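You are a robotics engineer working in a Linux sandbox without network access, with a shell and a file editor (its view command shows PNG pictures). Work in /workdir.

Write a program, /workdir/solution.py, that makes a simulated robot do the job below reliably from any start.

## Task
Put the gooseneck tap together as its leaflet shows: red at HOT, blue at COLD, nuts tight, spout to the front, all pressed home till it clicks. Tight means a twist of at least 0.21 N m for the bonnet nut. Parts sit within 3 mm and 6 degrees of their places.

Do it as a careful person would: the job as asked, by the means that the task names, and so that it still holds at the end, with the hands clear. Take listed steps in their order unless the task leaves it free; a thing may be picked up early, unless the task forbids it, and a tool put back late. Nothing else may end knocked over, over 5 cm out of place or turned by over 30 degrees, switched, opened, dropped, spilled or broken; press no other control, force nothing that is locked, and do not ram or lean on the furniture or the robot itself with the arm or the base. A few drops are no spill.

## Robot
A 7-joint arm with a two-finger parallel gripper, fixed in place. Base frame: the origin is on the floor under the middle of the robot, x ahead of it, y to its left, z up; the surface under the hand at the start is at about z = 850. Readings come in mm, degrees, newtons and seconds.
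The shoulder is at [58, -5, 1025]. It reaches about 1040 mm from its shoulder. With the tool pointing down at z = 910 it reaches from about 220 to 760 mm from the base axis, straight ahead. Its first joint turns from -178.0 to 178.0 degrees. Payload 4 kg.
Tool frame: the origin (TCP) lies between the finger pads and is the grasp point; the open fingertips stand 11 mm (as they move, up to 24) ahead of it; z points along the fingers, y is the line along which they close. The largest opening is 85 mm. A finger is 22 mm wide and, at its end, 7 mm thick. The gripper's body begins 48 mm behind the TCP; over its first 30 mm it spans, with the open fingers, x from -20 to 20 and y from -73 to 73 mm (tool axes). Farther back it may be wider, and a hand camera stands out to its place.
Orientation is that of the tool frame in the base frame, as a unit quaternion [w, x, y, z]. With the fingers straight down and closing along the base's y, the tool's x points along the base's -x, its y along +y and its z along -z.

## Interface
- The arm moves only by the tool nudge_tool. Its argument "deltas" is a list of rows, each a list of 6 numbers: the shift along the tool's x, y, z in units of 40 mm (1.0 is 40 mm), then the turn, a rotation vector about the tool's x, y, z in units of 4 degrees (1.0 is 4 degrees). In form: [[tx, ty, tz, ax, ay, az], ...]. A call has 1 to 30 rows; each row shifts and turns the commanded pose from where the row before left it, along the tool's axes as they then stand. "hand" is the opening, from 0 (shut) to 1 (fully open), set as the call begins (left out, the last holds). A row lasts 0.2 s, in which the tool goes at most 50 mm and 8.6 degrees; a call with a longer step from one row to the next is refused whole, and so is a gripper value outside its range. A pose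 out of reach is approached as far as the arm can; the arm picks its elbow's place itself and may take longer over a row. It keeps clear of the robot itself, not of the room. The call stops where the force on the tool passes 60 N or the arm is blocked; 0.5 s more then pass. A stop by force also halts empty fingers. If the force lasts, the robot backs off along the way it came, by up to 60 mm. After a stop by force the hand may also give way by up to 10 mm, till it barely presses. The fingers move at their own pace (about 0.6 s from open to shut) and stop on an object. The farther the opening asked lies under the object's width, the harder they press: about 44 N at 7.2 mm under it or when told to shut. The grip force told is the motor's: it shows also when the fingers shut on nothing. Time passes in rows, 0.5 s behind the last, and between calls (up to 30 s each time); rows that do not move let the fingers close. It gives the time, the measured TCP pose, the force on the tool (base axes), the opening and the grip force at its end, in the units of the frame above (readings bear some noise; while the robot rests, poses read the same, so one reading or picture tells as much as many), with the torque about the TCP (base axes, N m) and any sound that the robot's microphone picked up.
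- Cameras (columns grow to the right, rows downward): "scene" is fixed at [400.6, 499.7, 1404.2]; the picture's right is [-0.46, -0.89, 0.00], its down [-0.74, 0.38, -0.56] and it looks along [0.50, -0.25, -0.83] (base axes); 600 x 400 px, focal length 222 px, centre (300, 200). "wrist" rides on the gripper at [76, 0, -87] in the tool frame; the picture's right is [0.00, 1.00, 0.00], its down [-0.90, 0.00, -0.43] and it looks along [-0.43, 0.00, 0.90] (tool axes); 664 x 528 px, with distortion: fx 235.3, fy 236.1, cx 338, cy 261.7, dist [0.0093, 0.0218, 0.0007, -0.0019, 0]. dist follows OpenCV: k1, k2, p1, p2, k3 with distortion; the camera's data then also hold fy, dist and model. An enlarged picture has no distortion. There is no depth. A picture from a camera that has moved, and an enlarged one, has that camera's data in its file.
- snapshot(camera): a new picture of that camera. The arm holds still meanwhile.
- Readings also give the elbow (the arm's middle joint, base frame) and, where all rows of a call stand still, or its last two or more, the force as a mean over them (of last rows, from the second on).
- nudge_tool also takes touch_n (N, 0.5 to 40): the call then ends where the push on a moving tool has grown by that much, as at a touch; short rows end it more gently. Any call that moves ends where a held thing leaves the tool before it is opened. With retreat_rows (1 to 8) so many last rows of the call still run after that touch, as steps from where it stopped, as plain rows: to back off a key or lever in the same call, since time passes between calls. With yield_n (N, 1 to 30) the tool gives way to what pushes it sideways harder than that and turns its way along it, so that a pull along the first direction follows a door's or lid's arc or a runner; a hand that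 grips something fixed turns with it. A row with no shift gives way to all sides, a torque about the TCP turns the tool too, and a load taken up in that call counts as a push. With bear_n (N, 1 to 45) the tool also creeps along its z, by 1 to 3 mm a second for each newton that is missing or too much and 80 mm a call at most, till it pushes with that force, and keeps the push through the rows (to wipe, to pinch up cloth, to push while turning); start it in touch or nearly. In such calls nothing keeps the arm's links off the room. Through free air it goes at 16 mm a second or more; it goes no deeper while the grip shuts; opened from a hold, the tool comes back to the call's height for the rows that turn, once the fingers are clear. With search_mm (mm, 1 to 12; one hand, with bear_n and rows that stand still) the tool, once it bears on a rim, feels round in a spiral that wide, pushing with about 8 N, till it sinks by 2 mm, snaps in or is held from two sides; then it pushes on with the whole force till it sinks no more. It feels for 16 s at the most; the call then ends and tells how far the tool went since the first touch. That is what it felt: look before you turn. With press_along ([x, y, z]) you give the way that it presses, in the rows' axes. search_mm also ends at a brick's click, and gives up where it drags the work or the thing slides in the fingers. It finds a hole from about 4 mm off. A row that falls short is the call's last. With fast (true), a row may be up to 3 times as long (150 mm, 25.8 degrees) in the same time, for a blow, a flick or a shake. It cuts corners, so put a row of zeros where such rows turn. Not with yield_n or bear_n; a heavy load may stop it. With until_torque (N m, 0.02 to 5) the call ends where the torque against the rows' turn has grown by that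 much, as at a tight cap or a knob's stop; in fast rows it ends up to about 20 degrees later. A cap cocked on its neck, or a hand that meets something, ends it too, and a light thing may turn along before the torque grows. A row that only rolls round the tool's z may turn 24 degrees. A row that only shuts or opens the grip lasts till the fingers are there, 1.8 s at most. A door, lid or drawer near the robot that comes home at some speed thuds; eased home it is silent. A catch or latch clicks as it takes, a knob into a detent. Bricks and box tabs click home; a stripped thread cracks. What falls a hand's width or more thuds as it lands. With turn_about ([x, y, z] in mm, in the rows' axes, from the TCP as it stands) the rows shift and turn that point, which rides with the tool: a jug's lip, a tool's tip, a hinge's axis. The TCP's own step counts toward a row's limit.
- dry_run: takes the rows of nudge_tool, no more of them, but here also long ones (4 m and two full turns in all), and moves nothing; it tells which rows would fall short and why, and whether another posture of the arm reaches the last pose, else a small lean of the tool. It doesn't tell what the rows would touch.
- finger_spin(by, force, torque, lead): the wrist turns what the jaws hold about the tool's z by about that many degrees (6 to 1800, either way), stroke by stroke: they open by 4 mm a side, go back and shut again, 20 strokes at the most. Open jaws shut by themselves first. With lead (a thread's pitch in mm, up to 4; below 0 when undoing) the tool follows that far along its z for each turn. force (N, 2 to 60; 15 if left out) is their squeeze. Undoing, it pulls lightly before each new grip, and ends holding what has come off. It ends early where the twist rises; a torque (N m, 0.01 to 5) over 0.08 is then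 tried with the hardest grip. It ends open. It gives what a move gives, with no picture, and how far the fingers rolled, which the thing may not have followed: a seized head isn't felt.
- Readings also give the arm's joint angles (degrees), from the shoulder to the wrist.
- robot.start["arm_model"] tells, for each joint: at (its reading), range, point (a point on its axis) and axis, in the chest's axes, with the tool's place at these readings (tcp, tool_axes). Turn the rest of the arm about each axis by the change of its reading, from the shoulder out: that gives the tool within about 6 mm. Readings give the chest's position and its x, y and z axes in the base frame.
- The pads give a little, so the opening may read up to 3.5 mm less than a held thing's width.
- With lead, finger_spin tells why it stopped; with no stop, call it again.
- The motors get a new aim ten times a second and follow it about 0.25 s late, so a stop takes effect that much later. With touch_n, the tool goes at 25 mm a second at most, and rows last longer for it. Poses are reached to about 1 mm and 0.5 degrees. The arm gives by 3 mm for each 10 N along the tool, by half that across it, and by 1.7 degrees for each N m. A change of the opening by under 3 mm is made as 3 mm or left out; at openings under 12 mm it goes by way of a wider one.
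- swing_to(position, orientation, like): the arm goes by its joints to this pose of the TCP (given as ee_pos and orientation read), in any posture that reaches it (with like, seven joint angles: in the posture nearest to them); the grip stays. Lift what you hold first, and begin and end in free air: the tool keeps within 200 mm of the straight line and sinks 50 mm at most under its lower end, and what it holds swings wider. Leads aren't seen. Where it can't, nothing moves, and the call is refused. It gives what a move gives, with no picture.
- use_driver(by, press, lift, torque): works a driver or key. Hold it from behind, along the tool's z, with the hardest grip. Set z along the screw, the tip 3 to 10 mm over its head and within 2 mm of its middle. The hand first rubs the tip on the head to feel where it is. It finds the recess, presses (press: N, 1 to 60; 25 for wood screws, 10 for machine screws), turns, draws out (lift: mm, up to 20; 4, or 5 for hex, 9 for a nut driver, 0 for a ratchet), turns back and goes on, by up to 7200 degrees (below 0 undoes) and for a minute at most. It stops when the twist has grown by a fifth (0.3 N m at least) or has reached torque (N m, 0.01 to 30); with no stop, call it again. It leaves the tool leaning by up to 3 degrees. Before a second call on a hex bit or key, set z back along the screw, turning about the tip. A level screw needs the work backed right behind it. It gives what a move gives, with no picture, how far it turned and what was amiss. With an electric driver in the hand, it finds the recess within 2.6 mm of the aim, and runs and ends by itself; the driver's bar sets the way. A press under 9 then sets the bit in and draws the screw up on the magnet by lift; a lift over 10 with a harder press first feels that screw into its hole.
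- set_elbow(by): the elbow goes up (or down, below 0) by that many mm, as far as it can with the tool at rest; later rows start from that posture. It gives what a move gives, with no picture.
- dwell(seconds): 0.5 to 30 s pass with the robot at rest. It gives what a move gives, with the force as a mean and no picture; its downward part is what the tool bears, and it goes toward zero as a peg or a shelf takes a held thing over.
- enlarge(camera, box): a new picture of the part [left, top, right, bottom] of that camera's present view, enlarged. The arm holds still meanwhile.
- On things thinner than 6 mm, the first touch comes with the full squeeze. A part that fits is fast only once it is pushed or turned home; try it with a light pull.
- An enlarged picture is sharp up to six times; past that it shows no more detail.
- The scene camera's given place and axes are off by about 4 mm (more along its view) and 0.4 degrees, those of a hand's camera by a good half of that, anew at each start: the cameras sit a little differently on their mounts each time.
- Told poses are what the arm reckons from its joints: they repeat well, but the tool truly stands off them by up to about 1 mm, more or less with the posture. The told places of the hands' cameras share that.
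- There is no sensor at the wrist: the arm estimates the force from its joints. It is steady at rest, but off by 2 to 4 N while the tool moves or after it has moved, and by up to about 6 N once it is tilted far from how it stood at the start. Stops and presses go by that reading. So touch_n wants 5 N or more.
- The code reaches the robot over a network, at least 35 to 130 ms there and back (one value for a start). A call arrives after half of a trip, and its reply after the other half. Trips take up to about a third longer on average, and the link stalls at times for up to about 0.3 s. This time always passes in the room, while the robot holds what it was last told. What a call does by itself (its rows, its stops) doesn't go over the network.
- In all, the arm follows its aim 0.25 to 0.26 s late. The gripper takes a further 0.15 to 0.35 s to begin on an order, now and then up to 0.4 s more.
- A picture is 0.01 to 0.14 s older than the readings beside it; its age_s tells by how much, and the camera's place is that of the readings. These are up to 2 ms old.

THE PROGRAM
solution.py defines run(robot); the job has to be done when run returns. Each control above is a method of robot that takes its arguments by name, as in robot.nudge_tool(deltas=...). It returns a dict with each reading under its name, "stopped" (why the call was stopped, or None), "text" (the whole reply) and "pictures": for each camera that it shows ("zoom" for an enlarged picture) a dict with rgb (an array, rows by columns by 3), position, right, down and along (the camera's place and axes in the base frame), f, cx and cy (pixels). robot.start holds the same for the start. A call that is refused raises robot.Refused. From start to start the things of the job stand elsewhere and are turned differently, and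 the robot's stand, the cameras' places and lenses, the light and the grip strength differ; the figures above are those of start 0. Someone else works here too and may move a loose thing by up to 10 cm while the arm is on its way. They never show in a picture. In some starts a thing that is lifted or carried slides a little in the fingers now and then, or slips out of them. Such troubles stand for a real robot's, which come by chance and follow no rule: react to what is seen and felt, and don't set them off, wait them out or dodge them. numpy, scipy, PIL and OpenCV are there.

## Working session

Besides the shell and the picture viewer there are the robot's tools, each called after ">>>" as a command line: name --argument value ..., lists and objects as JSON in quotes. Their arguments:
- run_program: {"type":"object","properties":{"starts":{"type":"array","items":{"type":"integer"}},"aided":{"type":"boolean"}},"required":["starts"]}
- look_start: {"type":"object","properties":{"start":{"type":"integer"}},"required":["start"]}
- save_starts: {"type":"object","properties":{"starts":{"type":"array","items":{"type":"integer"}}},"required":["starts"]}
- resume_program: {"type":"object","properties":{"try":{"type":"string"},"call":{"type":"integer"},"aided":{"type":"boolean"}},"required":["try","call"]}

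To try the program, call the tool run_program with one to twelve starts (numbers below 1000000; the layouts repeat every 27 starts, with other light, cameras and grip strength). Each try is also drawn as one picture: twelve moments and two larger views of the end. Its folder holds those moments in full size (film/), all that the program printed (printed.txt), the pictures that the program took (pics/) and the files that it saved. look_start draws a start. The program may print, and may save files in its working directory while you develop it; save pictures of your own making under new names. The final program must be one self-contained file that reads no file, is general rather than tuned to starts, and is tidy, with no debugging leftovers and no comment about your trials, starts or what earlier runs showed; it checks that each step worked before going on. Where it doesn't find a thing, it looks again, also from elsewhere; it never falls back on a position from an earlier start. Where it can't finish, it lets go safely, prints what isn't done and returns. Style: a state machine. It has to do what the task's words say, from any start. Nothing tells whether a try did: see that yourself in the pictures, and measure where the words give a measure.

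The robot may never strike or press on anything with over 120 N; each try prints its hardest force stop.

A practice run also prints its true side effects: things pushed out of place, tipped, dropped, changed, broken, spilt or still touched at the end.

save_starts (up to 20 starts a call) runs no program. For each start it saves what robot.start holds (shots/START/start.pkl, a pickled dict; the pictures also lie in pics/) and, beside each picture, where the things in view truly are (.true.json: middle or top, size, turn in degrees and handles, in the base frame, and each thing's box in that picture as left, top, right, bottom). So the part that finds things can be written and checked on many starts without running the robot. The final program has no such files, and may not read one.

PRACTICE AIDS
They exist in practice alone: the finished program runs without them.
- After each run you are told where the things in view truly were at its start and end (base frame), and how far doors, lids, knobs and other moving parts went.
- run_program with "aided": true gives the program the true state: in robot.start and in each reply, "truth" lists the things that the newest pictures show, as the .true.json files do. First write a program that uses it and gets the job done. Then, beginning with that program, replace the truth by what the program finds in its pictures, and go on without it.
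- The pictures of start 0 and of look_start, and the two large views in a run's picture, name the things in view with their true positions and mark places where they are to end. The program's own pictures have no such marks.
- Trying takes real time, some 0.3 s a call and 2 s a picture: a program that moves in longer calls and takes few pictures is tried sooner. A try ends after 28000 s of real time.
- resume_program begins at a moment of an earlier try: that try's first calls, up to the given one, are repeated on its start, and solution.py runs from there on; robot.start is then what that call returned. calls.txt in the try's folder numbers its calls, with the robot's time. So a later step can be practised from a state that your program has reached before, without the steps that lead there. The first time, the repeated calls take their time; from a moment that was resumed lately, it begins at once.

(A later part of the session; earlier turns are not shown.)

```bash
cd /workdir; cat src/b_models.py src/g_finder.py
```

```text
# ---------------------------------------------------------------------------------------------
# The parts of the tap, and the hand. A part's z axis points up when it is assembled. The tap
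# body's x runs from HOT to COLD, and its front is toward -y.
# ---------------------------------------------------------------------------------------------

SEAT_SPACING = 51
GUIDE_OFFSET = 20.5
BEND_RADIUS, BEND_HEIGHT = 34.2, 97     # of the spout's gooseneck
TABLE_HEIGHT = 850
WHOLE_BENCH = (530, 110), (260, 600)    # the middle and half the size of the area in which things are looked for
TRAY_FLOOR, TRAY_RIM = 5, 8


def body_shape():
    seat = [(15, 40), (15, 58), (12.4, 58), (12.4, 70), (9.7, 70), (9.7, 42)]
    solids = [Turned(seat, (3, 4), at=(side * SEAT_SPACING, 0, 0)) for side in (-1, 1)]
    solids += [Turned([(14, 40), (14, 64), (9.4, 64), (8.4, 63), (8.4, 42)], (1, 3)),
               Turned([(5.9, 40), (5.9, 66), (3.9, 66), (2.7, 65), (2.7, 42)], (1, 3), at=(0, GUIDE_OFFSET, 0)),
               Box((-95, 95), (-45, 45), (0, 27.5)), Box((-70, 60), (-25, 25), (27.5, 39))]
    plate = [polyline([(-64, y, 40), (50, y, 40)], 3) for y in (-26, 26)] + [polyline([(-78, -12, 40), (-78, 12, 40)], 3)]
    block = polyline([(-95, -45, 28), (95, -45, 28), (95, 45, 28), (-95, 45, 28), (-95, -45, 28)], 6)
    return Shape(solids, plate + [block])


def cartridge_shape(colour):
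    lugs = [Turned([(1.7, 8.7), (1.7, 12.1)], (1,), at=(0, 0, 27.2), axis=side * Y_AXIS, sides=4, paint=colour)
            for side in (-1, 1)]
    return Shape([Turned([(8, 0), (9, 1), (9, 7.8), (9, 18.8), (9, 30.8)], (1, 2, 3, 4), paint=colour),
                  Turned([(4, 30.8), (4, 60.9), (2.9, 62)], (1, 2))] + lugs)


def handle_shape():
    arm = [(3.8, 9), (3.4, 18.3), (4.5, 21), (4.5, 24.7), (3.3, 27.6)]
    hub = Turned([(4.2, 13), (4.2, 0), (9.5, 0), (9.5, 24), (6.5, 24), (5.4, 23), (5.4, 18)], (1, 2, 3, 4, 5), paint="metal")
    return Shape([hub] + [Turned(arm, (2,), (0, 0, 12.7), level(a), paint="metal") for a in (0., 90., 180., 270.)])


def spout_shape():
    bend = [BEND_RADIUS * np.array([0, np.cos(a) - 1, np.sin(a)]) + UP * BEND_HEIGHT for a in np.linspace(0, np.pi, 10)]
    solids = [Turned([(8, 0), (8, 22), (13, 22), (13, 27), (10.6, 30), (7.4, 30), (7.4, BEND_HEIGHT)], (3, 4)),
              Turned([(9.4, 78.6), (9.4, 90.6), (7.4, 90.6), (7.4, BEND_HEIGHT)], (0, 1), at=(0, -2 * BEND_RADIUS, 0))]
    return Shape(solids + [Turned([(7.4, 0), (7.4, norm(b - a))], at=a, axis=b - a, paint="metal")
                           for a, b in zip(bend[:-1], bend[1:])])


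def button_shape(colour):
    return Shape([Turned([(4.1, 0), (4.9, 1), (4.9, 6), (9, 6), (9, 13.5), (7.5, 15)], (0, 3, 4, 5), paint=colour)])


def rim_shape():
    walls = [Box((s * 127.5, s * 130), (-125, 125), (0, TRAY_RIM)) for s in (-1, 1)]
    walls += [Box((-130, 130), (s * 122.5, s * 125), (0, TRAY_RIM)) for s in (-1, 1)]
    around = np.array([(-1, -1, 1), (1, -1, 1), (1, 1, 1), (-1, 1, 1), (-1, -1, 1)])
    return Shape(walls, [polyline(around * (130, 125, TRAY_RIM), 3)], spacing=2)


def leaflet_shape():
    """A board on a stand. It faces -x, and its origin is the middle of its foot."""
    board = Pose((0, 0, 0), rot(Y_AXIS * 30))
    outline = [board @ corner for corner in ((0, -210, 0), (0, -210, 305), (0, 210, 305), (0, 210, 0), (0, -210, 0))]
    return Shape([Box((0.5, 8), (-210, 210), (0, 305), board)], [polyline(outline, 10)], spacing=10)


BODY = body_shape()
NUT = Shape([Turned([(15, 0), (15, 10.7)], (0, 1), sides=6),
             Turned([(14.8, 10.7), (14.8, 14.3), (5, 14.3), (5, 10.8)], (1, 2), paint="metal")],
            [Turned([(12.5, 0), (12.5, 1)]).ring(12.5, 0)])
BELL = Shape([Turned([(4.8, 42), (9, 42), (18, 31), (18, 0), (23.2, 0), (23.2, 2.9), (21.7, 5), (21.7, 32.4), (10.9, 45),
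                      (4.8, 45), (4.8, 42)], (3, 4, 7, 8, 9), paint="metal")])
ROD = Shape([Turned([(2.1, 0), (2.1, 59.6), (5, 59.7), (7, 61.6), (7, 75.7), (5, 77.8)], (0, 3, 4, 5), paint="metal")])
HANDLE, SPOUT = handle_shape(), spout_shape()
LEAFLET, RIM = leaflet_shape(), rim_shape()


ALL_ROUND = tuple(range(0, 360, 18))


@dataclass(eq=False)
class Hold:
    """A way for the fingers to close on a part."""
    width: float                 # between the fingers
    span: tuple                  # the heights between which they may touch it
    sides: tuple = ALL_ROUND     # the headings of the hand, in the part's frame
    cost: float = 0              # how much less sure it is than the part's best hold
    give: float = 5              # how much farther than to its width the fingers may close on it

    @property
    def centre(self):
        return UP * np.mean(self.span)


@dataclass(eq=False)
class Kind:
    """What is known of a kind of part. Heights are along its own axis."""
    name: str
    shape: Shape
    period: int                  # the least turn about its axis that leaves its outline the same; 0 if it is round
    sketch: Shape = None         # a simpler shape to look for at first
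    likenesses: tuple = (0,)     # the turns at which it looks much the same
    tumbles: tuple = ()          # the tilts and rolls at which it can come to rest, other than upright
    releases: tuple = ()         # the tilts at which it may be let go, to settle into one of its rests
    holds: tuple = ()            # none if it is not to be moved
    seat: float = 0              # the height of its origin in the assembled tap
    entry: float = 0             # how far over that it first reaches its seat
    engaged: float = 0           # and how far over it, it is surely past all rims
    seatings: tuple = ALL_ROUND  # the turns at which it goes in
    press: float = 0             # the force that brings it home
    clicks: bool = False
    play: float = 0              # how far its top may lean off the axis of its seat
    flat_top: bool = False       # whether the fingertips can press it home
    holder: tuple = ()           # the tray and the place on it in which it is kept, if it can't stand by itself
    sidestep: float = 0          # how far to the front it has to come down, to pass the rod's knob

    def rests(self):
        """The poses in which it can rest, upright first."""
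        return [self.shape.resting(rot(Y_AXIS * tilt) @ rot(UP * roll)) for tilt, roll in ((0, 0),) + self.tumbles]

    def headings(self, rest, step):
        """The rest, turned to all headings that look different."""
        period = 360 if 1 < rest.tilt < 179 else self.period
        count = max(1, int(period / step))
        return [spun(k * period / count) @ rest for k in range(count)]


def tray_kind(name, holders):
    """Each holder on the tray is given by its x and y, its outer and inner radius, and the height of its top."""
    solids = [Turned([(outer, TRAY_FLOOR), (outer, top), (inner, top), (inner, TRAY_FLOOR + 1)],
                     (1, 2) if inner else (1,), at=(x, y, 0)) for x, y, outer, inner, top in holders]
    return Kind(name, Shape([Placed(RIM, Pose())] + solids), 180, sketch=RIM, likenesses=(0, 90, 180, 270))


def cartridge_kind(name, colour):
    return Kind(name, cartridge_shape(colour), 180, tumbles=((90, 0),), releases=(0, 90), holds=(Hold(7.8, (38, 61)),),
                seat=42, entry=28, engaged=25, seatings=(0, 180), press=28, flat_top=True)


def button_kind(name, colour):
    return Kind(name, button_shape(colour), 0, tumbles=((50.6, 0), (90, 0), (180, 0)), releases=(0, 90, 180),
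                holds=(Hold(18, (7.3, 13.5)),), seat=108, entry=6, engaged=3.5, press=38, clicks=True, flat_top=True)


BODY_KIND = Kind("tap body", BODY, 360, likenesses=(0, 180))
PARTS_TRAY = tray_kind("parts tray", [(5, -75, 12.8, 9.5, 16.5), (75, -75, 12.8, 9.5, 16.5), (-70, -40, 6, 2.6, 28)])
TRIM_TRAY = tray_kind("trim tray", [(-80, 10, 8.7, 5.5, 11), (-20, 10, 8.7, 5.5, 11), (-75, -72, 3.5, 0, 9),
                                    (15, -72, 3.5, 0, 9), (-50, 78, 11, 8.5, 26)])
HOT_CARTRIDGE, COLD_CARTRIDGE = cartridge_kind("hot cartridge", "red"), cartridge_kind("cold cartridge", "blue")
HOT_BUTTON, COLD_BUTTON = button_kind("hot button", "red"), button_kind("cold button", "blue")
NUT_HOLD = Hold(30, (1.5, 10.5), tuple(range(30, 360, 60)))
NUT_KIND = Kind("bonnet nut", NUT, 60, tumbles=((90, 0), (180, 0)), releases=(0, 25, 45, 90, 180),
                holds=(NUT_HOLD, Hold(34.4, (1.5, 10.5), tuple(range(0, 360, 60)), 30)), seat=62, entry=42, engaged=11)
BELL_KIND = Kind("bell cover", BELL, 0, tumbles=((93, 0), (131, 0), (180, 0)), releases=(0, 20, 93, 180),
                 holds=(Hold(43.9, (10, 32)),), seat=42, entry=62, engaged=5, press=20, play=1)
ROD_KIND = Kind("pull rod", ROD, 0, tumbles=((85.5, 0),), releases=(85.5,), holds=(Hold(14, (61.5, 75.5)),),
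                seat=42, entry=24, engaged=12, press=15, play=4.5, holder=(PARTS_TRAY, (-70, -40, TRAY_FLOOR)))
SPOUT_KIND = Kind("spout", SPOUT, 360, tumbles=((93, 0), (93, 180)), releases=(0, 93),
                  holds=(Hold(14.9, (78, 100), (90, 270)), Hold(14.9, (78, 100), (0, 180), 60)),
                  seat=42, entry=22, engaged=9, seatings=(0,), press=45, clicks=True, sidestep=6,
                  holder=(TRIM_TRAY, (-50, 78, TRAY_FLOOR)))
HANDLE_KIND = Kind("cross handle", HANDLE, 90, tumbles=((40, 45), (145, 45), (180, 0)), releases=(0, 35, 77, 180),
                   holds=(Hold(34.8, (3, 17), (45, 135, 225, 315), give=20), Hold(55.2, (9.5, 16), (0, 90, 180, 270), 60)),
                   seat=90, entry=14, engaged=6, seatings=(0, 90, 180, 270), press=30, clicks=True, flat_top=True)

HOT, COLD, CENTRE, GUIDE = (-SEAT_SPACING, 0), (SEAT_SPACING, 0), (0, 0), (0, GUIDE_OFFSET)
STEPS = [(HOT_CARTRIDGE, HOT), (COLD_CARTRIDGE, COLD), (NUT_KIND, HOT), (NUT_KIND, COLD),
         (BELL_KIND, HOT), (BELL_KIND, COLD), (ROD_KIND, GUIDE), (SPOUT_KIND, CENTRE),
         (HANDLE_KIND, HOT), (HANDLE_KIND, COLD), (HOT_BUTTON, HOT), (COLD_BUTTON, COLD)]

MOUNT = Pose((76, 0, -86.5), np.array([[0, 1, 0], [-.90032, 0, -.43523], [-.43523, 0, .90032]]).T)
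FULL_OPENING = 85
PAD_HALF_WIDTH = 11


def fingertip(opening):
    """How far the fingertips stand ahead of the TCP; they move on an arc."""
    return np.sqrt(57.5 ** 2 - (opening / 2 - 5.7) ** 2) - 33


class Hand:
    """The gripper, its camera and the wrist as boxes in the tool frame."""

    def __init__(self, opening):
        w, tip = opening / 2, fingertip(opening)
        self.solids = [Box((-20, 20), (-38, 38), (-80, -48)), Box((-38, 38), (-38, 38), (-140, -76)),
                       Box((-58, -30), (-17, 17), (-135, -98)), Box((-47, 47), (-47, 47), (-355, -136)),
                       Box((-22, 22), (-22, 22), (-25, 1), MOUNT),
                       Box((30, 85), (-12, 12), (-135, -98)), Box((40, 100), (-47, 47), (-185, -140))]
        for s in (-1, 1):
            self.solids += [Box((-11, 11), (s * w, s * (w + 7.5)), (tip - 38, tip)),
                            Box((-8, 8), (s * w, s * (w + 16)), (tip - 38, tip - 7)),
                            Box((-14, 14), (s * w, s * (w + 24)), (tip - 55, tip - 32)),
                            Box((-20, 20), (s * w, s * min(w + 34, 73)), (-80, tip - 44)),
                            Box((-14, 14), (s * 30, s * 70), (-92, tip - 64))]
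        self.corners = np.vstack([b.corners for b in self.solids])
        self.axes = np.hstack([b.frame.R for b in self.solids])
        self.centres = np.hstack([b.frame.p @ b.frame.R for b in self.solids])
        self.halves = np.hstack([b.half for b in self.solids])
        self.middle, self.radius = np.zeros(3), 120

    def contains(self, points):
        return np.any([b.contains(points) for b in self.solids], 0)

    def distance(self, points):
        """The least distance of these points from the hand; below zero inside of it."""
        if not len(points):
            return np.inf
        beyond = (np.abs(points @ self.axes - self.centres) - self.halves).reshape(-1, 3)
        worst = np.maximum(np.maximum(beyond[:, 0], beyond[:, 1]), beyond[:, 2])
        least = worst.min()
        return least if least <= 0 else norm(np.maximum(beyond[worst <= least * 1.74], 0)).min()


@functools.lru_cache(None)
def hand_at(opening):
    return Hand(opening)


# ---------------------------------------------------------------------------------------------
# Finding things
# ---------------------------------------------------------------------------------------------

def best_of(*fits):
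    """Each fit is a score and a pose."""
    return max(fits, key=lambda fit: fit[0])


class Finder:
    SURE = 0.5      # the least score of a fit that no look-alike reaches
    CLEAR = 0.4     # of one that is believed at once
    FOUND = 0.3     # of one that is believed if there is no better
    LIKELY = 0.2    # and of one in a poor view, or of one that is expected
    GRAINS = (150, 6, 3), (90, 4, 6), (50, 3, 10), (27, 2.5, 10), (0, 2.2, 20)    # a radius, and the steps to search by

    def __init__(self, bench, body):
        self.bench, self.body = bench, body

    def screens(self, part):
        return [(t.shape, t.pose) for t in self.bench.standing(part)]

    def vacant(self, part, pose):
        """Whether no other thing stands there or just over it, nor a known look-alike."""
        points = pose @ part.shape.surface
        upper = points[:, 2] > (points[:, 2].min() + points[:, 2].max()) / 2
        over = points[:, None] + np.outer(range(0, 40, 4), UP)
        covered = self.bench.obstacles(part).tree.query(over, distance_upper_bound=3)[0].min(1) < 3
        known = any(norm(pose @ part.shape.middle - decoy) < 8 for decoy in part.decoys)
        return covered.mean() < 0.55 and covered[upper].mean() < 0.3 and not known

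    def score(self, part, pose, views):
        others = self.screens(part)
        return quality(part.shape, pose, views, others) * min(1, paint_share(part.shape, pose, views, others))

    def fit(self, part, guess, views, radius, turns=(0,)):
        """The best pose near the guess, as (score, pose). The part is taken to lean only where that fits better."""
        shape, middle, others = part.shape, guess @ part.shape.middle, self.screens(part)
        views = [v for v in views if v.inside(v.project(middle), 8)]
        views = sorted(views, key=lambda v: norm(v.camera.p - middle))[:4]
        guesses = [guess.turned(rot(UP * turn), middle) for turn in turns]
        start = search(shape, guesses, views, radius, max(1, radius / 8), others)[0][1]
        lean = min((start.tilt - rest.tilt for rest in part.kind.rests), key=abs)
        flat = start.turned(rot(unit(np.cross(UP, start.axis)) * -lean), start @ shape.middle)
        if not part.kind.holds:
            trials = [(Pose(np.r_[flat.p[:2], self.bench.table], flat.R), (5, 5, 0.1, 0.02, 0.02, 10), 0)]
        elif part.kind.holder and start.tilt < 20:
            trials = [(start, (5, 5, 1, 2, 2, 10), 0)]
        else:
            trials = [(flat, (5, 5, 3, 0.1, 0.1, 10), 0), (start, (5, 5, 3, 6, 6, 10), 0.04)]
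        fits = []
        for pose, spread, handicap in trials:
            pose = refine(shape, pose, views, spread, others, (2, 1.5, 1, 0.6, 0.4))
            if part.kind.holds and self.bench.outside(pose @ shape.middle) > 20:
                handicap += 0.18    # for there, unknown things may look like it
            fits.append((self.score(part, pose, views) - handicap, pose))
        return best_of(*fits)

    def in_holder(self, part, views):
        """The likeliest poses of the part in its holder; none if it has no holder that is known."""
        holder = self.bench.holder(part)
        guesses = [holder @ pose for pose in part.kind.headings(Pose(), 6) if holder]
        return [pose for _, pose in search(part.shape, guesses, views, 10, 1.5, self.screens(part), keep=2)]

    def candidates(self, part, views, centre, half):
        """Where the part may be within a rectangle, as (score, pose), the likeliest first."""
        kind, starts, found = part.kind, self.in_holder(part, views), []
        step, turn = next((step, turn) for least, step, turn in self.GRAINS if part.shape.radius > least)
        if not (starts and part.upright):
            guesses = [pose for rest in part.rests for pose in kind.headings(rest, turn)]
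            raised = [] if part.upright else [(self.body, 95, 45, 28), (self.body, 78, 26, 40)]
            places = self.bench.floor(centre, half, step, *raised)
            far = self.bench.outside(places) > 20    # where other things stand, which must not crowd the part out
            for zone, count in ((places[~far], 14 if kind.holds else 4), (places[far], 4)):
                poses = itertools.islice(scan(kind.sketch or part.shape, guesses, views, zone, step), 6 * count)
                starts += itertools.islice((pose for pose in poses if self.vacant(part, pose)), count)
        for start in starts:
            round_ = not kind.period and abs(start.axis[2]) > 0.99
            turns = np.array((0,) if round_ else (-turn / 2, 0, turn / 2))
            found += [self.fit(part, start, views, max(3, step), turns + alike) for alike in kind.likenesses]
        return sorted((f for f in found if self.vacant(part, f[1])), key=lambda f: -f[0])

    def find(self, parts, views, centre, half):
        """Gives parts of one kind the likeliest poses within a rectangle; tells whether there were enough."""
        found = self.candidates(parts[0], views, centre, half)
        note("find", parts[0].kind.name, [(round(s, 2), (p @ parts[0].shape.middle).round(), round(p.tilt)) for s, p in found[:3]])  #dev
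        least = self.SURE if parts[0].kind.sketch else self.LIKELY
        for part in parts:
            part.pose = next((pose for score, pose in found if score > least and self.vacant(part, pose)), None)
        return parts[-1].pose is not None

    def confirm(self, part, views, least=FOUND):
        """Fits the part where it is thought to be, in close views; tells whether it is there."""
        kind = part.kind
        score, pose = self.fit(part, part.pose, views, 8, (-8, -4, 0, 4, 8) if kind.period else (0,))
        if kind.holds and not (part.stowed and score > self.FOUND):
            if score < 0.55 or kind.shape.radius < 15:
                rivals = self.candidates(part, views, pose @ part.shape.middle, [max(16, kind.shape.radius + 5)] * 2)
                score, pose = best_of((score, pose), *rivals)
            if 0.12 < score < 0.45:
                leaning = self.askew(part, pose, views, -3, 9)
                score, pose = best_of((score, pose), (leaning[0] - 0.12, leaning[1]))
            if kind in (HOT_CARTRIDGE, COLD_CARTRIDGE):
                rolled = [pose @ spun(roll) for roll in np.arange(0, 180, 7.5)]
                score, pose = self.fit(part, search(part.shape, rolled, views, 0.5, 0.5, self.screens(part))[0][1], views, 1)
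        note("confirm", kind.name, round(score, 2), (pose @ part.shape.middle).round(1), round(pose.yaw, 1), round(pose.tilt, 1), true_place(kind.name, pose @ part.shape.middle))  #dev
        if score < least or kind.holds and not self.vacant(part, pose):
            return False
        part.pose = pose
        return True

    def still_there(self, part, view):
        """Corrects the part's pose by one close picture, unless other things hide it; tells whether it has stayed."""
        shape, others = part.shape, self.screens(part)
        if len(view.visible_edges(shape, part.pose, others)[0]) < 0.4 * len(view.visible_edges(shape, part.pose)[0]):
            return True
        near = search(shape, [part.pose], [view], 6, 0.75, others)[0][1]
        spread = 0.3, 0.3, 0.05, 0.02, 0.02, 30 / shape.radius
        pose = refine(shape, near, [view], spread, others, (1, 0.6, 0.4), part.pose)
        note("still", part.kind.name, round(self.score(part, pose, [view]), 2), near.p - part.pose.p, pose.p - part.pose.p, round(pose.yaw - part.pose.yaw, 2))  #dev
        if self.score(part, pose, [view]) < self.LIKELY or norm(near.p - part.pose.p) > 3:
            return False
        part.pose = pose
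        return True

    def find_leaflet(self, views):
        guesses = [spun(yaw, (700, 120, TABLE_HEIGHT)) for yaw in range(-12, 13, 4)]
        pose = search(LEAFLET, guesses, views, 260, 5)[0][1]
        return refine(LEAFLET, pose, views, (20, 20, 1, 0.3, 0.3, 3), reaches=(8, 5, 3))

    def in_hand(self, view):
        """Fits the held part between the fingers; gives its score. The part is taken to have slid,
        or even to have swung, only where that fits clearly better."""
        bench, tool = self.bench, self.bench.arm.tool
        shape, others, expected = bench.held.shape, self.screens(bench.held), tool @ bench.grasp

        def guesses(reach, rolls=(0,), pitches=(0,)):
            shifts, found = disc(reach, 1)[:, [0, 2, 1]] @ tool.R.T, []
            for swing in itertools.product(rolls, pitches, (0,)):
                guess = expected.turned(rot(tool.R @ swing), expected @ bench.hold.centre)
                scores = match(shape, guess, [view], shifts, 0.5, others, 150) - 0.04 * norm(shifts) / reach
                found.append((scores.max(), guess.shifted(shifts[scores.argmax()])))
            return [guess for _, guess in sorted(found, key=lambda f: -f[0])]

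        def fit(guess, likeliest, spread, handicap):
            pose = refine(shape, guess, [view], spread, others, (1, 0.6, 0.4), likeliest, tool.R)
            return quality(shape, pose, [view], others) - handicap, pose

        rolls, loose = (0, -3, 3, -6, 6), (2, 0.6, 4, 3, 8, 5)
        fits = [fit(expected, expected, (0.3, 0.1, 0.3, 0.1, 0.2, 1), 0),
                fit(guesses(10)[0], expected, (2, 0.1, 4, 0.1, 0.3, 4), 0.07),
                fit(guesses(10, rolls, (0, -5, 5, -10, 10, -16, 16))[0], expected, loose, 0.15)]
        if best_of(*fits)[0] < self.FOUND:
            fits += [fit(guess, guess, loose, 0.18) for guess in guesses(10 + shape.radius / 3, rolls, range(-25, 26, 5))[:5]]
        note("in hand", [(round(s, 2), (tool.R.T @ (p.p - expected.p)).round(1), (tool.R.T @ rotvec(p.R @ expected.R.T)).round(1)) for s, p in fits])  #dev
        score, pose = best_of(*fits)
        bench.grasp = tool.inverse() @ pose
        return score

    def in_seat(self, part, seat, views):
        """Fits the part in its seat, at any height at which it may have stuck; gives (score, pose)."""
        kind, others, top = part.kind, self.screens(part), part.shape.surface[:, 2].max()
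        shifts = np.vstack([disc(kind.play, 1) + UP * rise for rise in range(-1, kind.entry + 3)])
        guesses = [seat @ pose for pose in kind.headings(Pose(), 6 if kind.period < 360 else 2)]
        scores = np.array([match(part.shape, guess, views, shifts, 0.5, others, 200) for guess in guesses])
        turn, best = np.unravel_index(scores.argmax(), scores.shape)
        x, y, rise = shifts[best]
        pose = guesses[turn].shifted(UP * rise).turned(rotation_onto(UP, np.array([x, y, top])))
        pose = refine(part.shape, pose, views, (0.5, 0.5, 3, 1, 1, 5), others)
        return self.score(part, pose, views), pose

    def askew(self, part, near, views, lowest, highest):
        """Fits the part as it may lean on something, between these heights over a pose; gives (score, pose)."""
        kind, others, found = part.kind, self.screens(part), []
        shifts = np.vstack([disc(9, 1.5) + UP * rise for rise in np.arange(lowest, highest, 1.5)])
        leans = [np.eye(3)] + [rot(level(side) * tilt) for tilt in (6, 12, 19, 26) for side in range(0, 360, 45)]
        for lean, turned in itertools.product(leans, kind.headings(Pose(), 12 if kind.period < 360 else 30)):
            guess = (near @ turned).turned(lean, near @ turned @ part.shape.middle)
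            scores = match(part.shape, guess, views, shifts, 0.8, others, 60)
            found.append((scores.max(), guess.shifted(shifts[scores.argmax()])))
        poses = [refine(part.shape, pose, views, (3, 3, 3, 6, 6, 6), others, (2, 1.5, 1, 0.6, 0.4))
                 for _, pose in sorted(found, key=lambda f: -f[0])[:5]]
        return best_of(*((self.score(part, pose, views), pose) for pose in poses))
```

```bash
cd /workdir; cat src/h_planner.py src/c_vision.py
```

```text
# ---------------------------------------------------------------------------------------------
# Choosing grips
# ---------------------------------------------------------------------------------------------

# `release` is the tilt at which the part is to be set down, or None if it goes straight to its seat.
Plan = collections.namedtuple("Plan", "cost hold grip opening release")


class Planner:
    """A grip is the tool's pose in the part's frame. The hand always comes straight down to it."""
    STEEPEST = 62    # the most that the hand may be pitched close to the table

    def __init__(self, bench):
        self.bench, self.kinematics = bench, bench.arm.kinematics

    def strain(self, tool, opening, obstacles):
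        """How awkward it is to come down to this pose: 0 if easy, infinite if it can't be done."""
        margin = min(self.kinematics.margin(self.kinematics.posture(tool.shifted(UP * rise))) for rise in (0, 85))
        if margin < 7:
            return np.inf
        room = min(obstacles.from_hand(tool.shifted(UP * rise), opening) for rise in (0, 20, 45, 80))
        return np.inf if room < 1 else max(0, 25 - margin) + 4 * max(0, 9 - room)

    def handiest(self, tools, opening, obstacles):
        """The indices of those tool poses that can be reached, the handiest first."""
        costs = [self.strain(tool, opening, obstacles) + 0.02 * abs(wrap(tool.yaw - self.bench.arm.tool.yaw))
                 for tool in tools]
        return [i for i in np.argsort(costs) if costs[i] < np.inf]

    @staticmethod
    def sides(part):
        """The holds, each with a heading of the hand, at which the fingers close on the part level."""
        high_side, sides = heading(part.pose.R[2]), []
        for hold in part.kind.holds:
            if not 14 < part.pose.tilt < 166:
                sides += [(hold, side) for side in hold.sides]
            elif hold.sides is ALL_ROUND:
                sides += [(hold, high_side), (hold, high_side + 180)]
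            else:
                sides += [(hold, side) for side in hold.sides if abs(wrap(side - high_side, 180)) < 16]
        return sides

    def grip(self, part, hold, R, rest, drop, obstacles):
        """The grip with these tool axes at which the pads cover most of the part, or None. The fingertips stay off the
        surface it lies on and off its neighbours, and reach at most `drop` under zero when it is brought to `rest`."""
        if angle_between(part.pose.R @ R[:, 2], -UP) > self.STEEPEST:
            return None
        tip = fingertip(hold.width)
        across, depth = (g.ravel() for g in np.meshgrid(np.arange(-14, 14.1, 1), np.arange(-3, 14.1, 0.5)))
        places = hold.centre - np.outer(across, R[:, 0]) - np.outer(tip - depth, R[:, 2])
        corners = places[:, None] + np.array([(-PAD_HALF_WIDTH, 0, tip), (PAD_HALF_WIDTH, 0, tip)]) @ R.T
        on_pad = (np.outer(np.linspace(*hold.span, 9), UP) - places[:, None]) @ R
        margins = np.minimum(PAD_HALF_WIDTH - np.abs(on_pad[..., 0]), tip - on_pad[..., 2])
        contact = np.clip(margins / 3, 0, 1).mean(1) * np.ptp(hold.span)
        under = np.maximum(-(rest @ corners)[..., 2].min(1), 0)
        floor = max(part.foot[2], self.bench.table)
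        allowed = (under <= drop + 0.01) & ((part.pose @ corners)[..., 2].min(1) > floor + 1.2)
        near = (part.pose.local(obstacles.near(part.pose @ hold.centre, hold.width / 2 + 25)) - hold.centre) @ R
        x, _, z = near[np.abs(np.abs(near[:, 1]) - hold.width / 2 - 6) < 7].T
        allowed &= ~((np.abs(x + across[:, None]) < PAD_HALF_WIDTH + 3.5) & (z < depth[:, None] + 2.5)).any(1)
        merit = contact - 0.3 * under - 0.05 * np.hypot(across, depth - 8)
        merit[~allowed | (contact < 2.5)] = -np.inf
        grip = Pose(places[merit.argmax()], R)
        if merit.max() == -np.inf:
            return None
        on_the_way = [(part.pose @ grip).shifted(UP * rise).local(part.points) for rise in (0, 20)]
        return grip if hand_at(round(hold.width + 7)).distance(np.vstack(on_the_way)) > 0.5 else None

    def plan(self, part, hold, grip, obstacles, cost, release):
        """The plan to take the part by this grip, with the fingers as wide as there is room for."""
        tool = part.pose @ grip
        cost += hold.cost + 0.02 * abs(wrap(tool.yaw - self.bench.arm.tool.yaw))
        cost += sum(60 * (tool.R.T @ failed)[1, 1] ** 20 * max(tool.axis @ failed[:, 2], 0) ** 6
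                    for failed in part.failed_grips)
        plans = [Plan(cost + self.strain(tool, opening, obstacles) + extra, hold, grip, opening, release)
                 for opening, extra in ((hold.width + 13, 0), (hold.width + 7, 6))]
        return min(plans, key=lambda plan: plan.cost)

    def plans_to_seat(self, part, seat, obstacles):
        """Grips by which the part can be put straight into its seat. The more they lean, the less exact they are."""
        kind, plans, at_seat = part.kind, [], {}
        for lean in (0, 6, 12, 24, 30, 36, 48, 60, 70, 80):
            base = lean ** 2 / 10 + 10 * (lean > 0)
            if min([plan.cost for plan in plans], default=np.inf) < base:
                break
            for pitch, (hold, side) in itertools.product({-lean, lean}, self.sides(part)):
                grip = self.grip(part, hold, pointing_down(side, pitch), Pose(-UP * hold.span[0]), 0, obstacles)
                if grip is None:
                    continue
                keys = [(hold, pitch, round(side + turn) % 360) for turn in kind.seatings]
                for key, turn in zip(keys, kind.seatings):
                    if key not in at_seat:
                        at_seat[key] = self.strain(seat @ spun(turn) @ grip, hold.width + 7, obstacles)
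                cost = base + min(at_seat[key] for key in keys)
                if cost < np.inf:
                    plans.append(self.plan(part, hold, grip, obstacles, cost, None))
        return plans

    @staticmethod
    def laid(kind, grip, tilt):
        """The part's pose when the hand pitches it to that tilt and it touches a floor at zero."""
        pitch = np.degrees(np.arctan2(-grip.R[2, 0], -grip.R[2, 2]))
        return kind.shape.resting(pointing_down(0, pitch - np.copysign(tilt, pitch)) @ grip.R.T)

    def spots(self, part, obstacles):
        """The few free places, on the trays or between them, at which the part is best set down; or else its own."""
        places = self.bench.floor(*WHOLE_BENCH, 10)
        places = places[self.bench.outside(places) < -45]
        room = obstacles.apart(places, 0) - part.shape.radius
        costs = np.abs(norm(places[:, :2]) - 520) / 2 + 5 * np.maximum(25 - room, 0)
        costs += 1.5 * np.maximum(130 - obstacles.apart(places, 20), 0) + 30 * (places[:, 2] == self.bench.table)
        spots = []
        for i in np.argsort(costs):
            if len(spots) < 5 and room[i] > 0 and all(norm(places[i] - spot) > 80 for spot in spots):
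                spots.append(places[i])
        return spots or [part.foot]

    def releases(self, part, hold, grip, tilt, obstacles):
        """The handiest tool poses that set the part down at that tilt, as (cost, pose). A part that is laid on its
        side is to point where the hand can come from, to stand it up."""
        laid, found = self.laid(part.kind, grip, tilt), []
        if 180 - (laid @ grip).tilt > self.STEEPEST:
            return []
        laid = laid.shifted(UP * max(0, 1.2 - (laid @ grip @ hand_at(round(hold.width)).corners)[:, 2].min()))
        if part.kind.holder and tilt == 0:
            holder = self.bench.holder(part)
            laid, spots = Pose(R=laid.R), [holder.p] if holder else []
        else:
            spots = self.spots(part, obstacles)
        for spot in spots:
            for pose in (spun(yaw, spot) @ laid for yaw in range(0, 360, 30)):
                cost = self.strain(pose @ grip, hold.width + 10, obstacles)
                if cost < np.inf and 80 < tilt < 100:
                    leans = pointing_down(heading(pose.axis), -53), pointing_down(heading(-pose.axis), 36)
                    regrips = [Pose(pose @ hold.centre, R) @ Pose((0, 0, -14)) for R in leans]
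                    cost += min(self.strain(tool, hold.width + 7, obstacles) for tool in regrips)
                found += [(cost, pose @ grip)] if cost < np.inf else []
            if sum(cost < 15 for cost, _ in found) > 3:
                break
        return sorted(found, key=lambda f: f[0])[:6]

    def plans_to_set_down(self, part, obstacles, toll, plans):
        """Adds grips by which the part can be set down nearer to upright, or else at a handier spot."""
        now, at_spot = part.pose.tilt, {}
        for tilt, lean in itertools.product(part.kind.releases, (0, 6, 12, 24, 36, 45, 53, 60)):
            base = toll + tilt / 2 + lean ** 2 / 100 + 100 * (tilt > max(now - 35, 0))
            if tilt > now + 45 or min([plan.cost for plan in plans], default=np.inf) < base:
                continue
            pitches = {round(sign * (now + way * lean)) for sign in (-1, 1) for way in (-1, 1)}
            pitches = [pitch for pitch in pitches if abs(abs(pitch) - tilt) <= self.STEEPEST and abs(pitch) <= 180]
            for pitch, (hold, side) in itertools.product(pitches, self.sides(part)):
                R = pointing_down(side, pitch)
                rest = self.laid(part.kind, Pose((0, 0, 0), R), tilt).shifted(-UP * 1.2)
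                grip = self.grip(part, hold, R, rest, 7 if tilt else 1, obstacles)
                if grip is None:
                    continue
                plan = self.plan(part, hold, grip, obstacles, base + (abs(pitch) - tilt) ** 2 / 100, tilt)
                if plan.cost < np.inf and (hold, pitch, tilt) not in at_spot:
                    releases = self.releases(part, hold, grip, tilt, obstacles)
                    at_spot[hold, pitch, tilt] = releases[0][0] if releases else np.inf
                plans.append(plan._replace(cost=plan.cost + at_spot.get((hold, pitch, tilt), np.inf)))
        return plans

    def plans(self, part, seat, toll):
        """All ways to take the part, the handiest first. `toll` is the cost of setting it down on the way."""
        obstacles = self.bench.obstacles(part)
        plans = self.plans_to_set_down(part, obstacles, toll, self.plans_to_seat(part, seat, obstacles))
        return sorted((plan for plan in plans if plan.cost < np.inf), key=lambda plan: plan.cost)


# ---------------------------------------------------------------------------------------------
# Vision: edges of a shape are matched with edges in pictures
# ---------------------------------------------------------------------------------------------

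def told_pose(picture):
    axes = np.array([picture["right"], picture["down"], picture["along"]]).T
    return Pose(picture["position"], Rotation.from_matrix(axes).as_matrix())


class View:
    """An undistorted picture with the pose of its camera. `screens` are the hand and its load, as (shape, pose)."""

    def __init__(self, picture, camera, screens=()):
        self.rgb, self.f = picture["rgb"], picture["f"]
        self.centre = np.array([picture["cx"], picture["cy"]])
        self.size = np.array(self.rgb.shape[1::-1])
        self.camera, self.screens = camera, list(screens)
        self.smooth = self.blurred(1.0)
        self.maps = {}    # what has been derived from the picture, packed into bytes

    def blurred(self, blur):
        """The picture with its dark parts brightened, and blurred."""
        return cv2.GaussianBlur(np.sqrt(self.rgb.astype(np.float32) * 255), (0, 0), blur)

    def project(self, points):
        q = self.camera.local(points)
        return self.centre + self.f * q[..., :2] / np.maximum(q[..., 2:], 1)

    def inside(self, pixels, margin=4):
        u, v = pixels[..., 0], pixels[..., 1]
        return (u > margin) & (v > margin) & (u < self.size[0] - 1 - margin) & (v < self.size[1] - 1 - margin)

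    def pixels_per_mm(self, point):
        return self.f / max(self.camera.local(point)[2], 1)

    @staticmethod
    def sample(image, pixels):
        flat = pixels.reshape(-1, 2).astype(np.float32)
        padded = np.pad(flat, ((0, 1024 - len(flat) % 1024), (0, 0))).reshape(-1, 1024, 2)
        values = cv2.remap(image, padded, None, cv2.INTER_LINEAR, borderMode=cv2.BORDER_REPLICATE)
        return values.reshape(padded.size // 2, -1)[:len(flat)].reshape(pixels.shape[:-1] + image.shape[2:])

    def look_up(self, pixels, derive, *arguments):
        """The values at these pixels of a map that `derive` makes; they lie between -1 and 1."""
        key = derive.__name__, arguments
        if key not in self.maps:
            self.maps[key] = (derive(*arguments) * 127 + 128.5).astype(np.uint8)
        return (self.sample(self.maps[key], pixels) - np.float32(128)) / 127

    def edge_map(self, blur):
        """The doubled direction of the edges at each pixel, near unit length on a clear edge."""
        image = self.blurred(blur)
        gx, gy = (cv2.Sobel(image, cv2.CV_32F, *d, scale=(blur + 0.7) / 8) for d in ((1, 0), (0, 1)))
        xx, yy, xy = (np.einsum("...i,...i", a, b) for a, b in ((gx, gx), (gy, gy), (gx, gy)))
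        return np.dstack([xx - yy, 2 * xy]) / (xx + yy + 60)[..., None]

    def paint_map(self, paint, reach=0):
        """How much each pixel, or the likest within that reach, looks like the paint, from 0 to 1."""
        r, g, b = np.log(cv2.GaussianBlur(self.rgb.astype(np.float32), (0, 0), 1.0) + 8).transpose(2, 0, 1)
        likeness = {"red": (r - g - 0.6 - np.maximum(g - b - 0.55, 0)) / 0.3,
                    "blue": (b - g - 0.22) / 0.12,
                    "metal": (r - b + 0.1) / 0.15}[paint]
        return cv2.dilate(np.clip(likeness, 0, 1), np.ones((int(2 * reach) + 1,) * 2, np.uint8))

    def directions(self, points, tangents):
        pixels = self.project(points)
        return pixels, unit(self.project(points + 0.1 * tangents) - pixels)

    def shows(self, points, things):
        """Which points lie in the picture, hidden neither by the hand nor by `things`; they are on the first of these."""
        seen = self.inside(self.project(points))
        rays = unit(self.camera.p - points)
        steps = np.r_[np.arange(0.8, 12, 1.2), np.arange(12, 50, 2.5), np.arange(50, 150, 5)]
        ahead = steps < norm(self.camera.p - points)[:, None] - 30
        for shape, pose in things + [s for s in self.screens if s[0] is not things[0][0]]:
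            offsets = pose @ shape.middle - points
            nearest = np.einsum("ij,ij->i", offsets, rays)    # how far along each ray the thing's middle is
            chords = (shape.radius + 1) ** 2 - norm(offsets) ** 2 + nearest ** 2
            ray, step = np.nonzero(seen[:, None] & ahead & ((steps - nearest[:, None]) ** 2 < chords[:, None]))
            if len(ray):
                seen[ray[shape.contains(pose.local(points[ray] + rays[ray] * steps[step, None]))]] = False
        return seen

    def visible_edges(self, shape, pose, others=()):
        """Points and tangents, in the shape's own frame, of the edges that this view shows."""
        points, tangents = shape.edges(pose.local(self.camera.p))
        seen = self.shows(pose @ points, [(shape, pose), *others])
        return points[seen], tangents[seen]

    def support(self, points, tangents, shifts, blur):
        """For each shift and each of these edge points: how much the picture has such an edge, and whether it is in it."""
        u, v = self.directions(points + shifts.mean(0), tangents)[1].astype(np.float32).T
        x, y, z = (np.add.outer(a, b, dtype=np.float32)
                   for a, b in zip((shifts @ self.camera.R).T, self.camera.local(points).T))
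        z = self.f / np.maximum(z, 1)
        pixels = np.dstack([x * z + float(self.centre[0]), y * z + float(self.centre[1])])
        blur = max(blur * self.pixels_per_mm(points.mean(0) + shifts.mean(0)), 0.7)
        found = self.look_up(pixels, self.edge_map, 2 ** (round(2 * np.log2(blur)) / 2))
        support = found[..., 0] * (v * v - u * u) - found[..., 1] * (2 * u * v)
        inside = self.inside(pixels)
        return support * inside, inside

    def nearest_edges(self, points, tangents, reach):
        """Searches across each edge; gives the pixels found, the normals and the edges' weights."""
        pixels, along = self.directions(points, tangents)
        normals = np.c_[-along[:, 1], along[:, 0]]
        steps = np.arange(-reach - 1.5, reach + 1.6, 0.5)
        across = pixels[:, None] + steps[:, None] * normals[:, None]
        profile = sum(self.sample(self.smooth, across + d * along[:, None]) for d in (-1.5, 0, 1.5)) / 3
        slope, steps = norm(profile[:, 2:] - profile[:, :-2]), steps[2:-2]
        before, here, after = slope[:, :-2], slope[:, 1:-1], slope[:, 2:]
        merit = np.where((here >= before) & (here > after), np.sqrt(here) / (1 + (steps / reach) ** 2), 0)
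        best = np.arange(len(points)), merit.argmax(1)
        bend = np.minimum(before[best] - 2 * here[best] + after[best], -1e-6)
        offset = steps[best[1]] + np.clip(0.25 * (before[best] - after[best]) / bend, -0.5, 0.5)
        weight = np.clip((here[best] - 2) / 6, 0, 1) * (merit[best] > 0) * self.inside(pixels)
        return pixels + offset[:, None] * normals, normals, weight


def match(shape, pose, views, shifts, blur, others=(), limit=None):
    """How well the shape fits the views at each shift: about 0 by chance, toward 1 where it is."""
    total, count = np.zeros(len(shifts)), np.zeros(len(shifts))
    for view in views:
        points, tangents = view.visible_edges(shape, pose, others)
        stride = len(points) // limit + 1 if limit else 1
        if len(points):
            support, inside = view.support(pose @ points[::stride], tangents[::stride] @ pose.R.T, shifts, blur)
            total, count = total + support.sum(1), count + inside.sum(1)
    return total / np.maximum(count, max(0.6 * count.max(), 15))


def direction_shares(points, tangents, eye):
    """How much each of these edge points counts for each of six directions on the table, as seen from `eye`."""
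    seen_as = np.cross(np.cross(tangents, points - eye), UP)
    return (unit(seen_as) @ level(np.arange(0, 180, 30)).T * norm(tangents[:, :2])[:, None]) ** 4


def quality(shape, pose, views, others=()):
    """How well the shape fits the views just there. Its edges have to fit in all directions, which
    keeps a mere straight line from passing for a long part."""
    total, count = np.zeros(6), np.zeros(6)
    for view in views:
        points, tangents = view.visible_edges(shape, pose, others)
        if len(points):
            points, tangents = pose @ points, tangents @ pose.R.T
            shares = direction_shares(points, tangents, view.camera.p)
            total += view.support(points, tangents, np.zeros((1, 3)), 0.2)[0][0] @ shares
            count += shares.sum(0)
    return min(total.sum() / max(count.sum(), 30), 0.15 + (total / np.maximum(count, 2)).min())


def paint_share(shape, pose, views, others=()):
    """How much of the shape's painted faces has the expected colour in the views; 1 is as much as can be asked."""
    if not shape.paint:
        return 1.
    values, surface = [], pose @ np.vstack([s.surface(3) for s in shape.solids if s.paint == shape.paint])
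    for view in views:
        points = surface[view.shows(surface, [(shape, pose), *others])]
        values += list(view.look_up(view.project(points), view.paint_map, shape.paint))
    # Glossy faces mirror what is around them, so that only some of them show their own colour.
    return np.mean(values or [0]) / {"red": 0.5, "blue": 0.3, "metal": 0.2}[shape.paint]


def refine(shape, pose, views, spread, others=(), reaches=(1.5, 1, 0.6, 0.4), expected=None, axes=np.eye(3)):
    """Fits the pose to the edges near it. `spread` tells how far it may be from the `expected`
    pose: three lengths along and three angles about the `axes`."""
    expected = expected or pose
    prior = np.kron(np.eye(2), axes.T) / np.array(spread, float)[:, None]
    for reach in reaches:
        rows, errors = [], []
        for view in views:
            points, tangents = view.visible_edges(shape, pose, others)
            if len(points) < 5:
                continue
            points, scale = pose @ points, view.pixels_per_mm(pose @ shape.middle)
            found, normals, weight = view.nearest_edges(points, tangents @ pose.R.T, max(reach * scale, 1.5))
            pixels = view.project(points)
            slopes = np.stack([((view.project(points + 0.01 * e) - pixels) * normals).sum(1) for e in np.eye(3)], 1)
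            slopes *= 100 / scale
            weight = np.sqrt(weight * min(1, 40 / len(points))) / np.hypot(0.1, 0.5 / scale)
            rows.append(np.c_[slopes, np.radians(np.cross(points - pose.p, slopes)), weight])
            errors.append(((found - pixels) * normals).sum(1) / scale)
        if not rows:
            break
        rows, errors, step = np.vstack(rows), np.concatenate(errors), np.zeros(6)
        away = prior @ np.r_[expected.p - pose.p, rotvec(expected.R @ pose.R.T)]
        for width in (0.7 * reach, 0.4 * reach, 0.3 * reach, 0.3 * reach):
            weight = rows[:, 6] / np.hypot(1, (errors - rows[:, :6] @ step) / width)
            step = np.linalg.lstsq(np.vstack([rows[:, :6] * weight[:, None], prior]),
                                   np.r_[errors * weight, away], rcond=None)[0]
        pose = pose.turned(rot(step[3:])).shifted(step[:3])
    return pose


def search(shape, guesses, views, radius, step, others=(), keep=1):
    """The best horizontal shifts of the guessed poses within a radius, as (score, pose)."""
    shifts, found = disc(radius, step), []
    for guess in guesses:
        scores = match(shape, guess, views, shifts, 0.45 * step, others, limit=150)
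        found.append((scores.max(), guess.shifted(shifts[scores.argmax()])))
    return sorted(found, key=lambda f: -f[0])[:keep]


@functools.lru_cache(2000)
def outline(shape, toward):
    """Some of the edges that show from far off in that direction, as points and tangents."""
    points, tangents = shape.edges(shape.middle + 350 * unit(toward))
    seen = np.nonzero(~shape.contains(points[:, None] + np.outer(np.arange(0.8, 60, 1.2), unit(toward))).any(1))[0]
    seen = seen[np.linspace(0, len(seen) - 1, min(36 + int(shape.radius / 2), len(seen))).astype(int)]
    return points[seen], tangents[seen]


def rough_quality(shape, guess, views, places, step):
    """How well the guessed pose fits the views when it is moved to each of the places, which are that step apart."""
    tiles = (places[:, :2] // 120) @ (1, 100)
    tiles = [np.nonzero(tiles == tile)[0] for tile in np.unique(tiles)]
    total, count = np.zeros((2, len(places), 6))
    for view in views:
        pixels = view.project(guess @ shape.middle + places)
        inside = view.inside(pixels, 10)
        for chosen in filter(len, (tile[inside[tile]] for tile in tiles)):
            eye = view.camera.p - places[chosen].mean(0)
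            points, tangents = outline(shape, tuple(np.round(5 * unit(guess.local(eye) - shape.middle))))
            points, tangents = guess @ points, tangents @ guess.R.T
            shares = direction_shares(points, tangents, eye)
            shares /= max(shares.sum(), 1)
            count[chosen] += shares.sum(0)
            if shape.paint in ("red", "blue"):
                chosen = chosen[view.look_up(pixels[chosen], view.paint_map, shape.paint, view.f / 80) > 0.5]
            if len(chosen) and len(points):
                total[chosen] += view.support(points, tangents, places[chosen], 0.5 * step)[0] @ shares
    mean = total.sum(1) / (count.sum(1) + 0.4)
    return (mean + np.minimum(mean, 0.15 + (total / (count + 0.4 / 6)).min(1))) / 2


def scan(shape, guesses, views, places, step):
    """Yields the guessed poses when moved to any of the places, the likeliest first and well apart from each other."""
    found = []
    for guess in guesses:
        scores = rough_quality(shape, guess, views, places, step)
        found += [(scores[i], guess, i) for i in np.argsort(-scores)[:560] if scores[i] > 0.1]
    best = []
    for _, guess, i in sorted(found, key=lambda f: -f[0]):
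        pose = guess.shifted(places[i])
        if all(norm(pose @ shape.middle - other @ shape.middle) > max(8, shape.radius / 4)
               or angle_between(pose.axis, other.axis) > 40 for other in best):
            best.append(pose)
            yield pose
```

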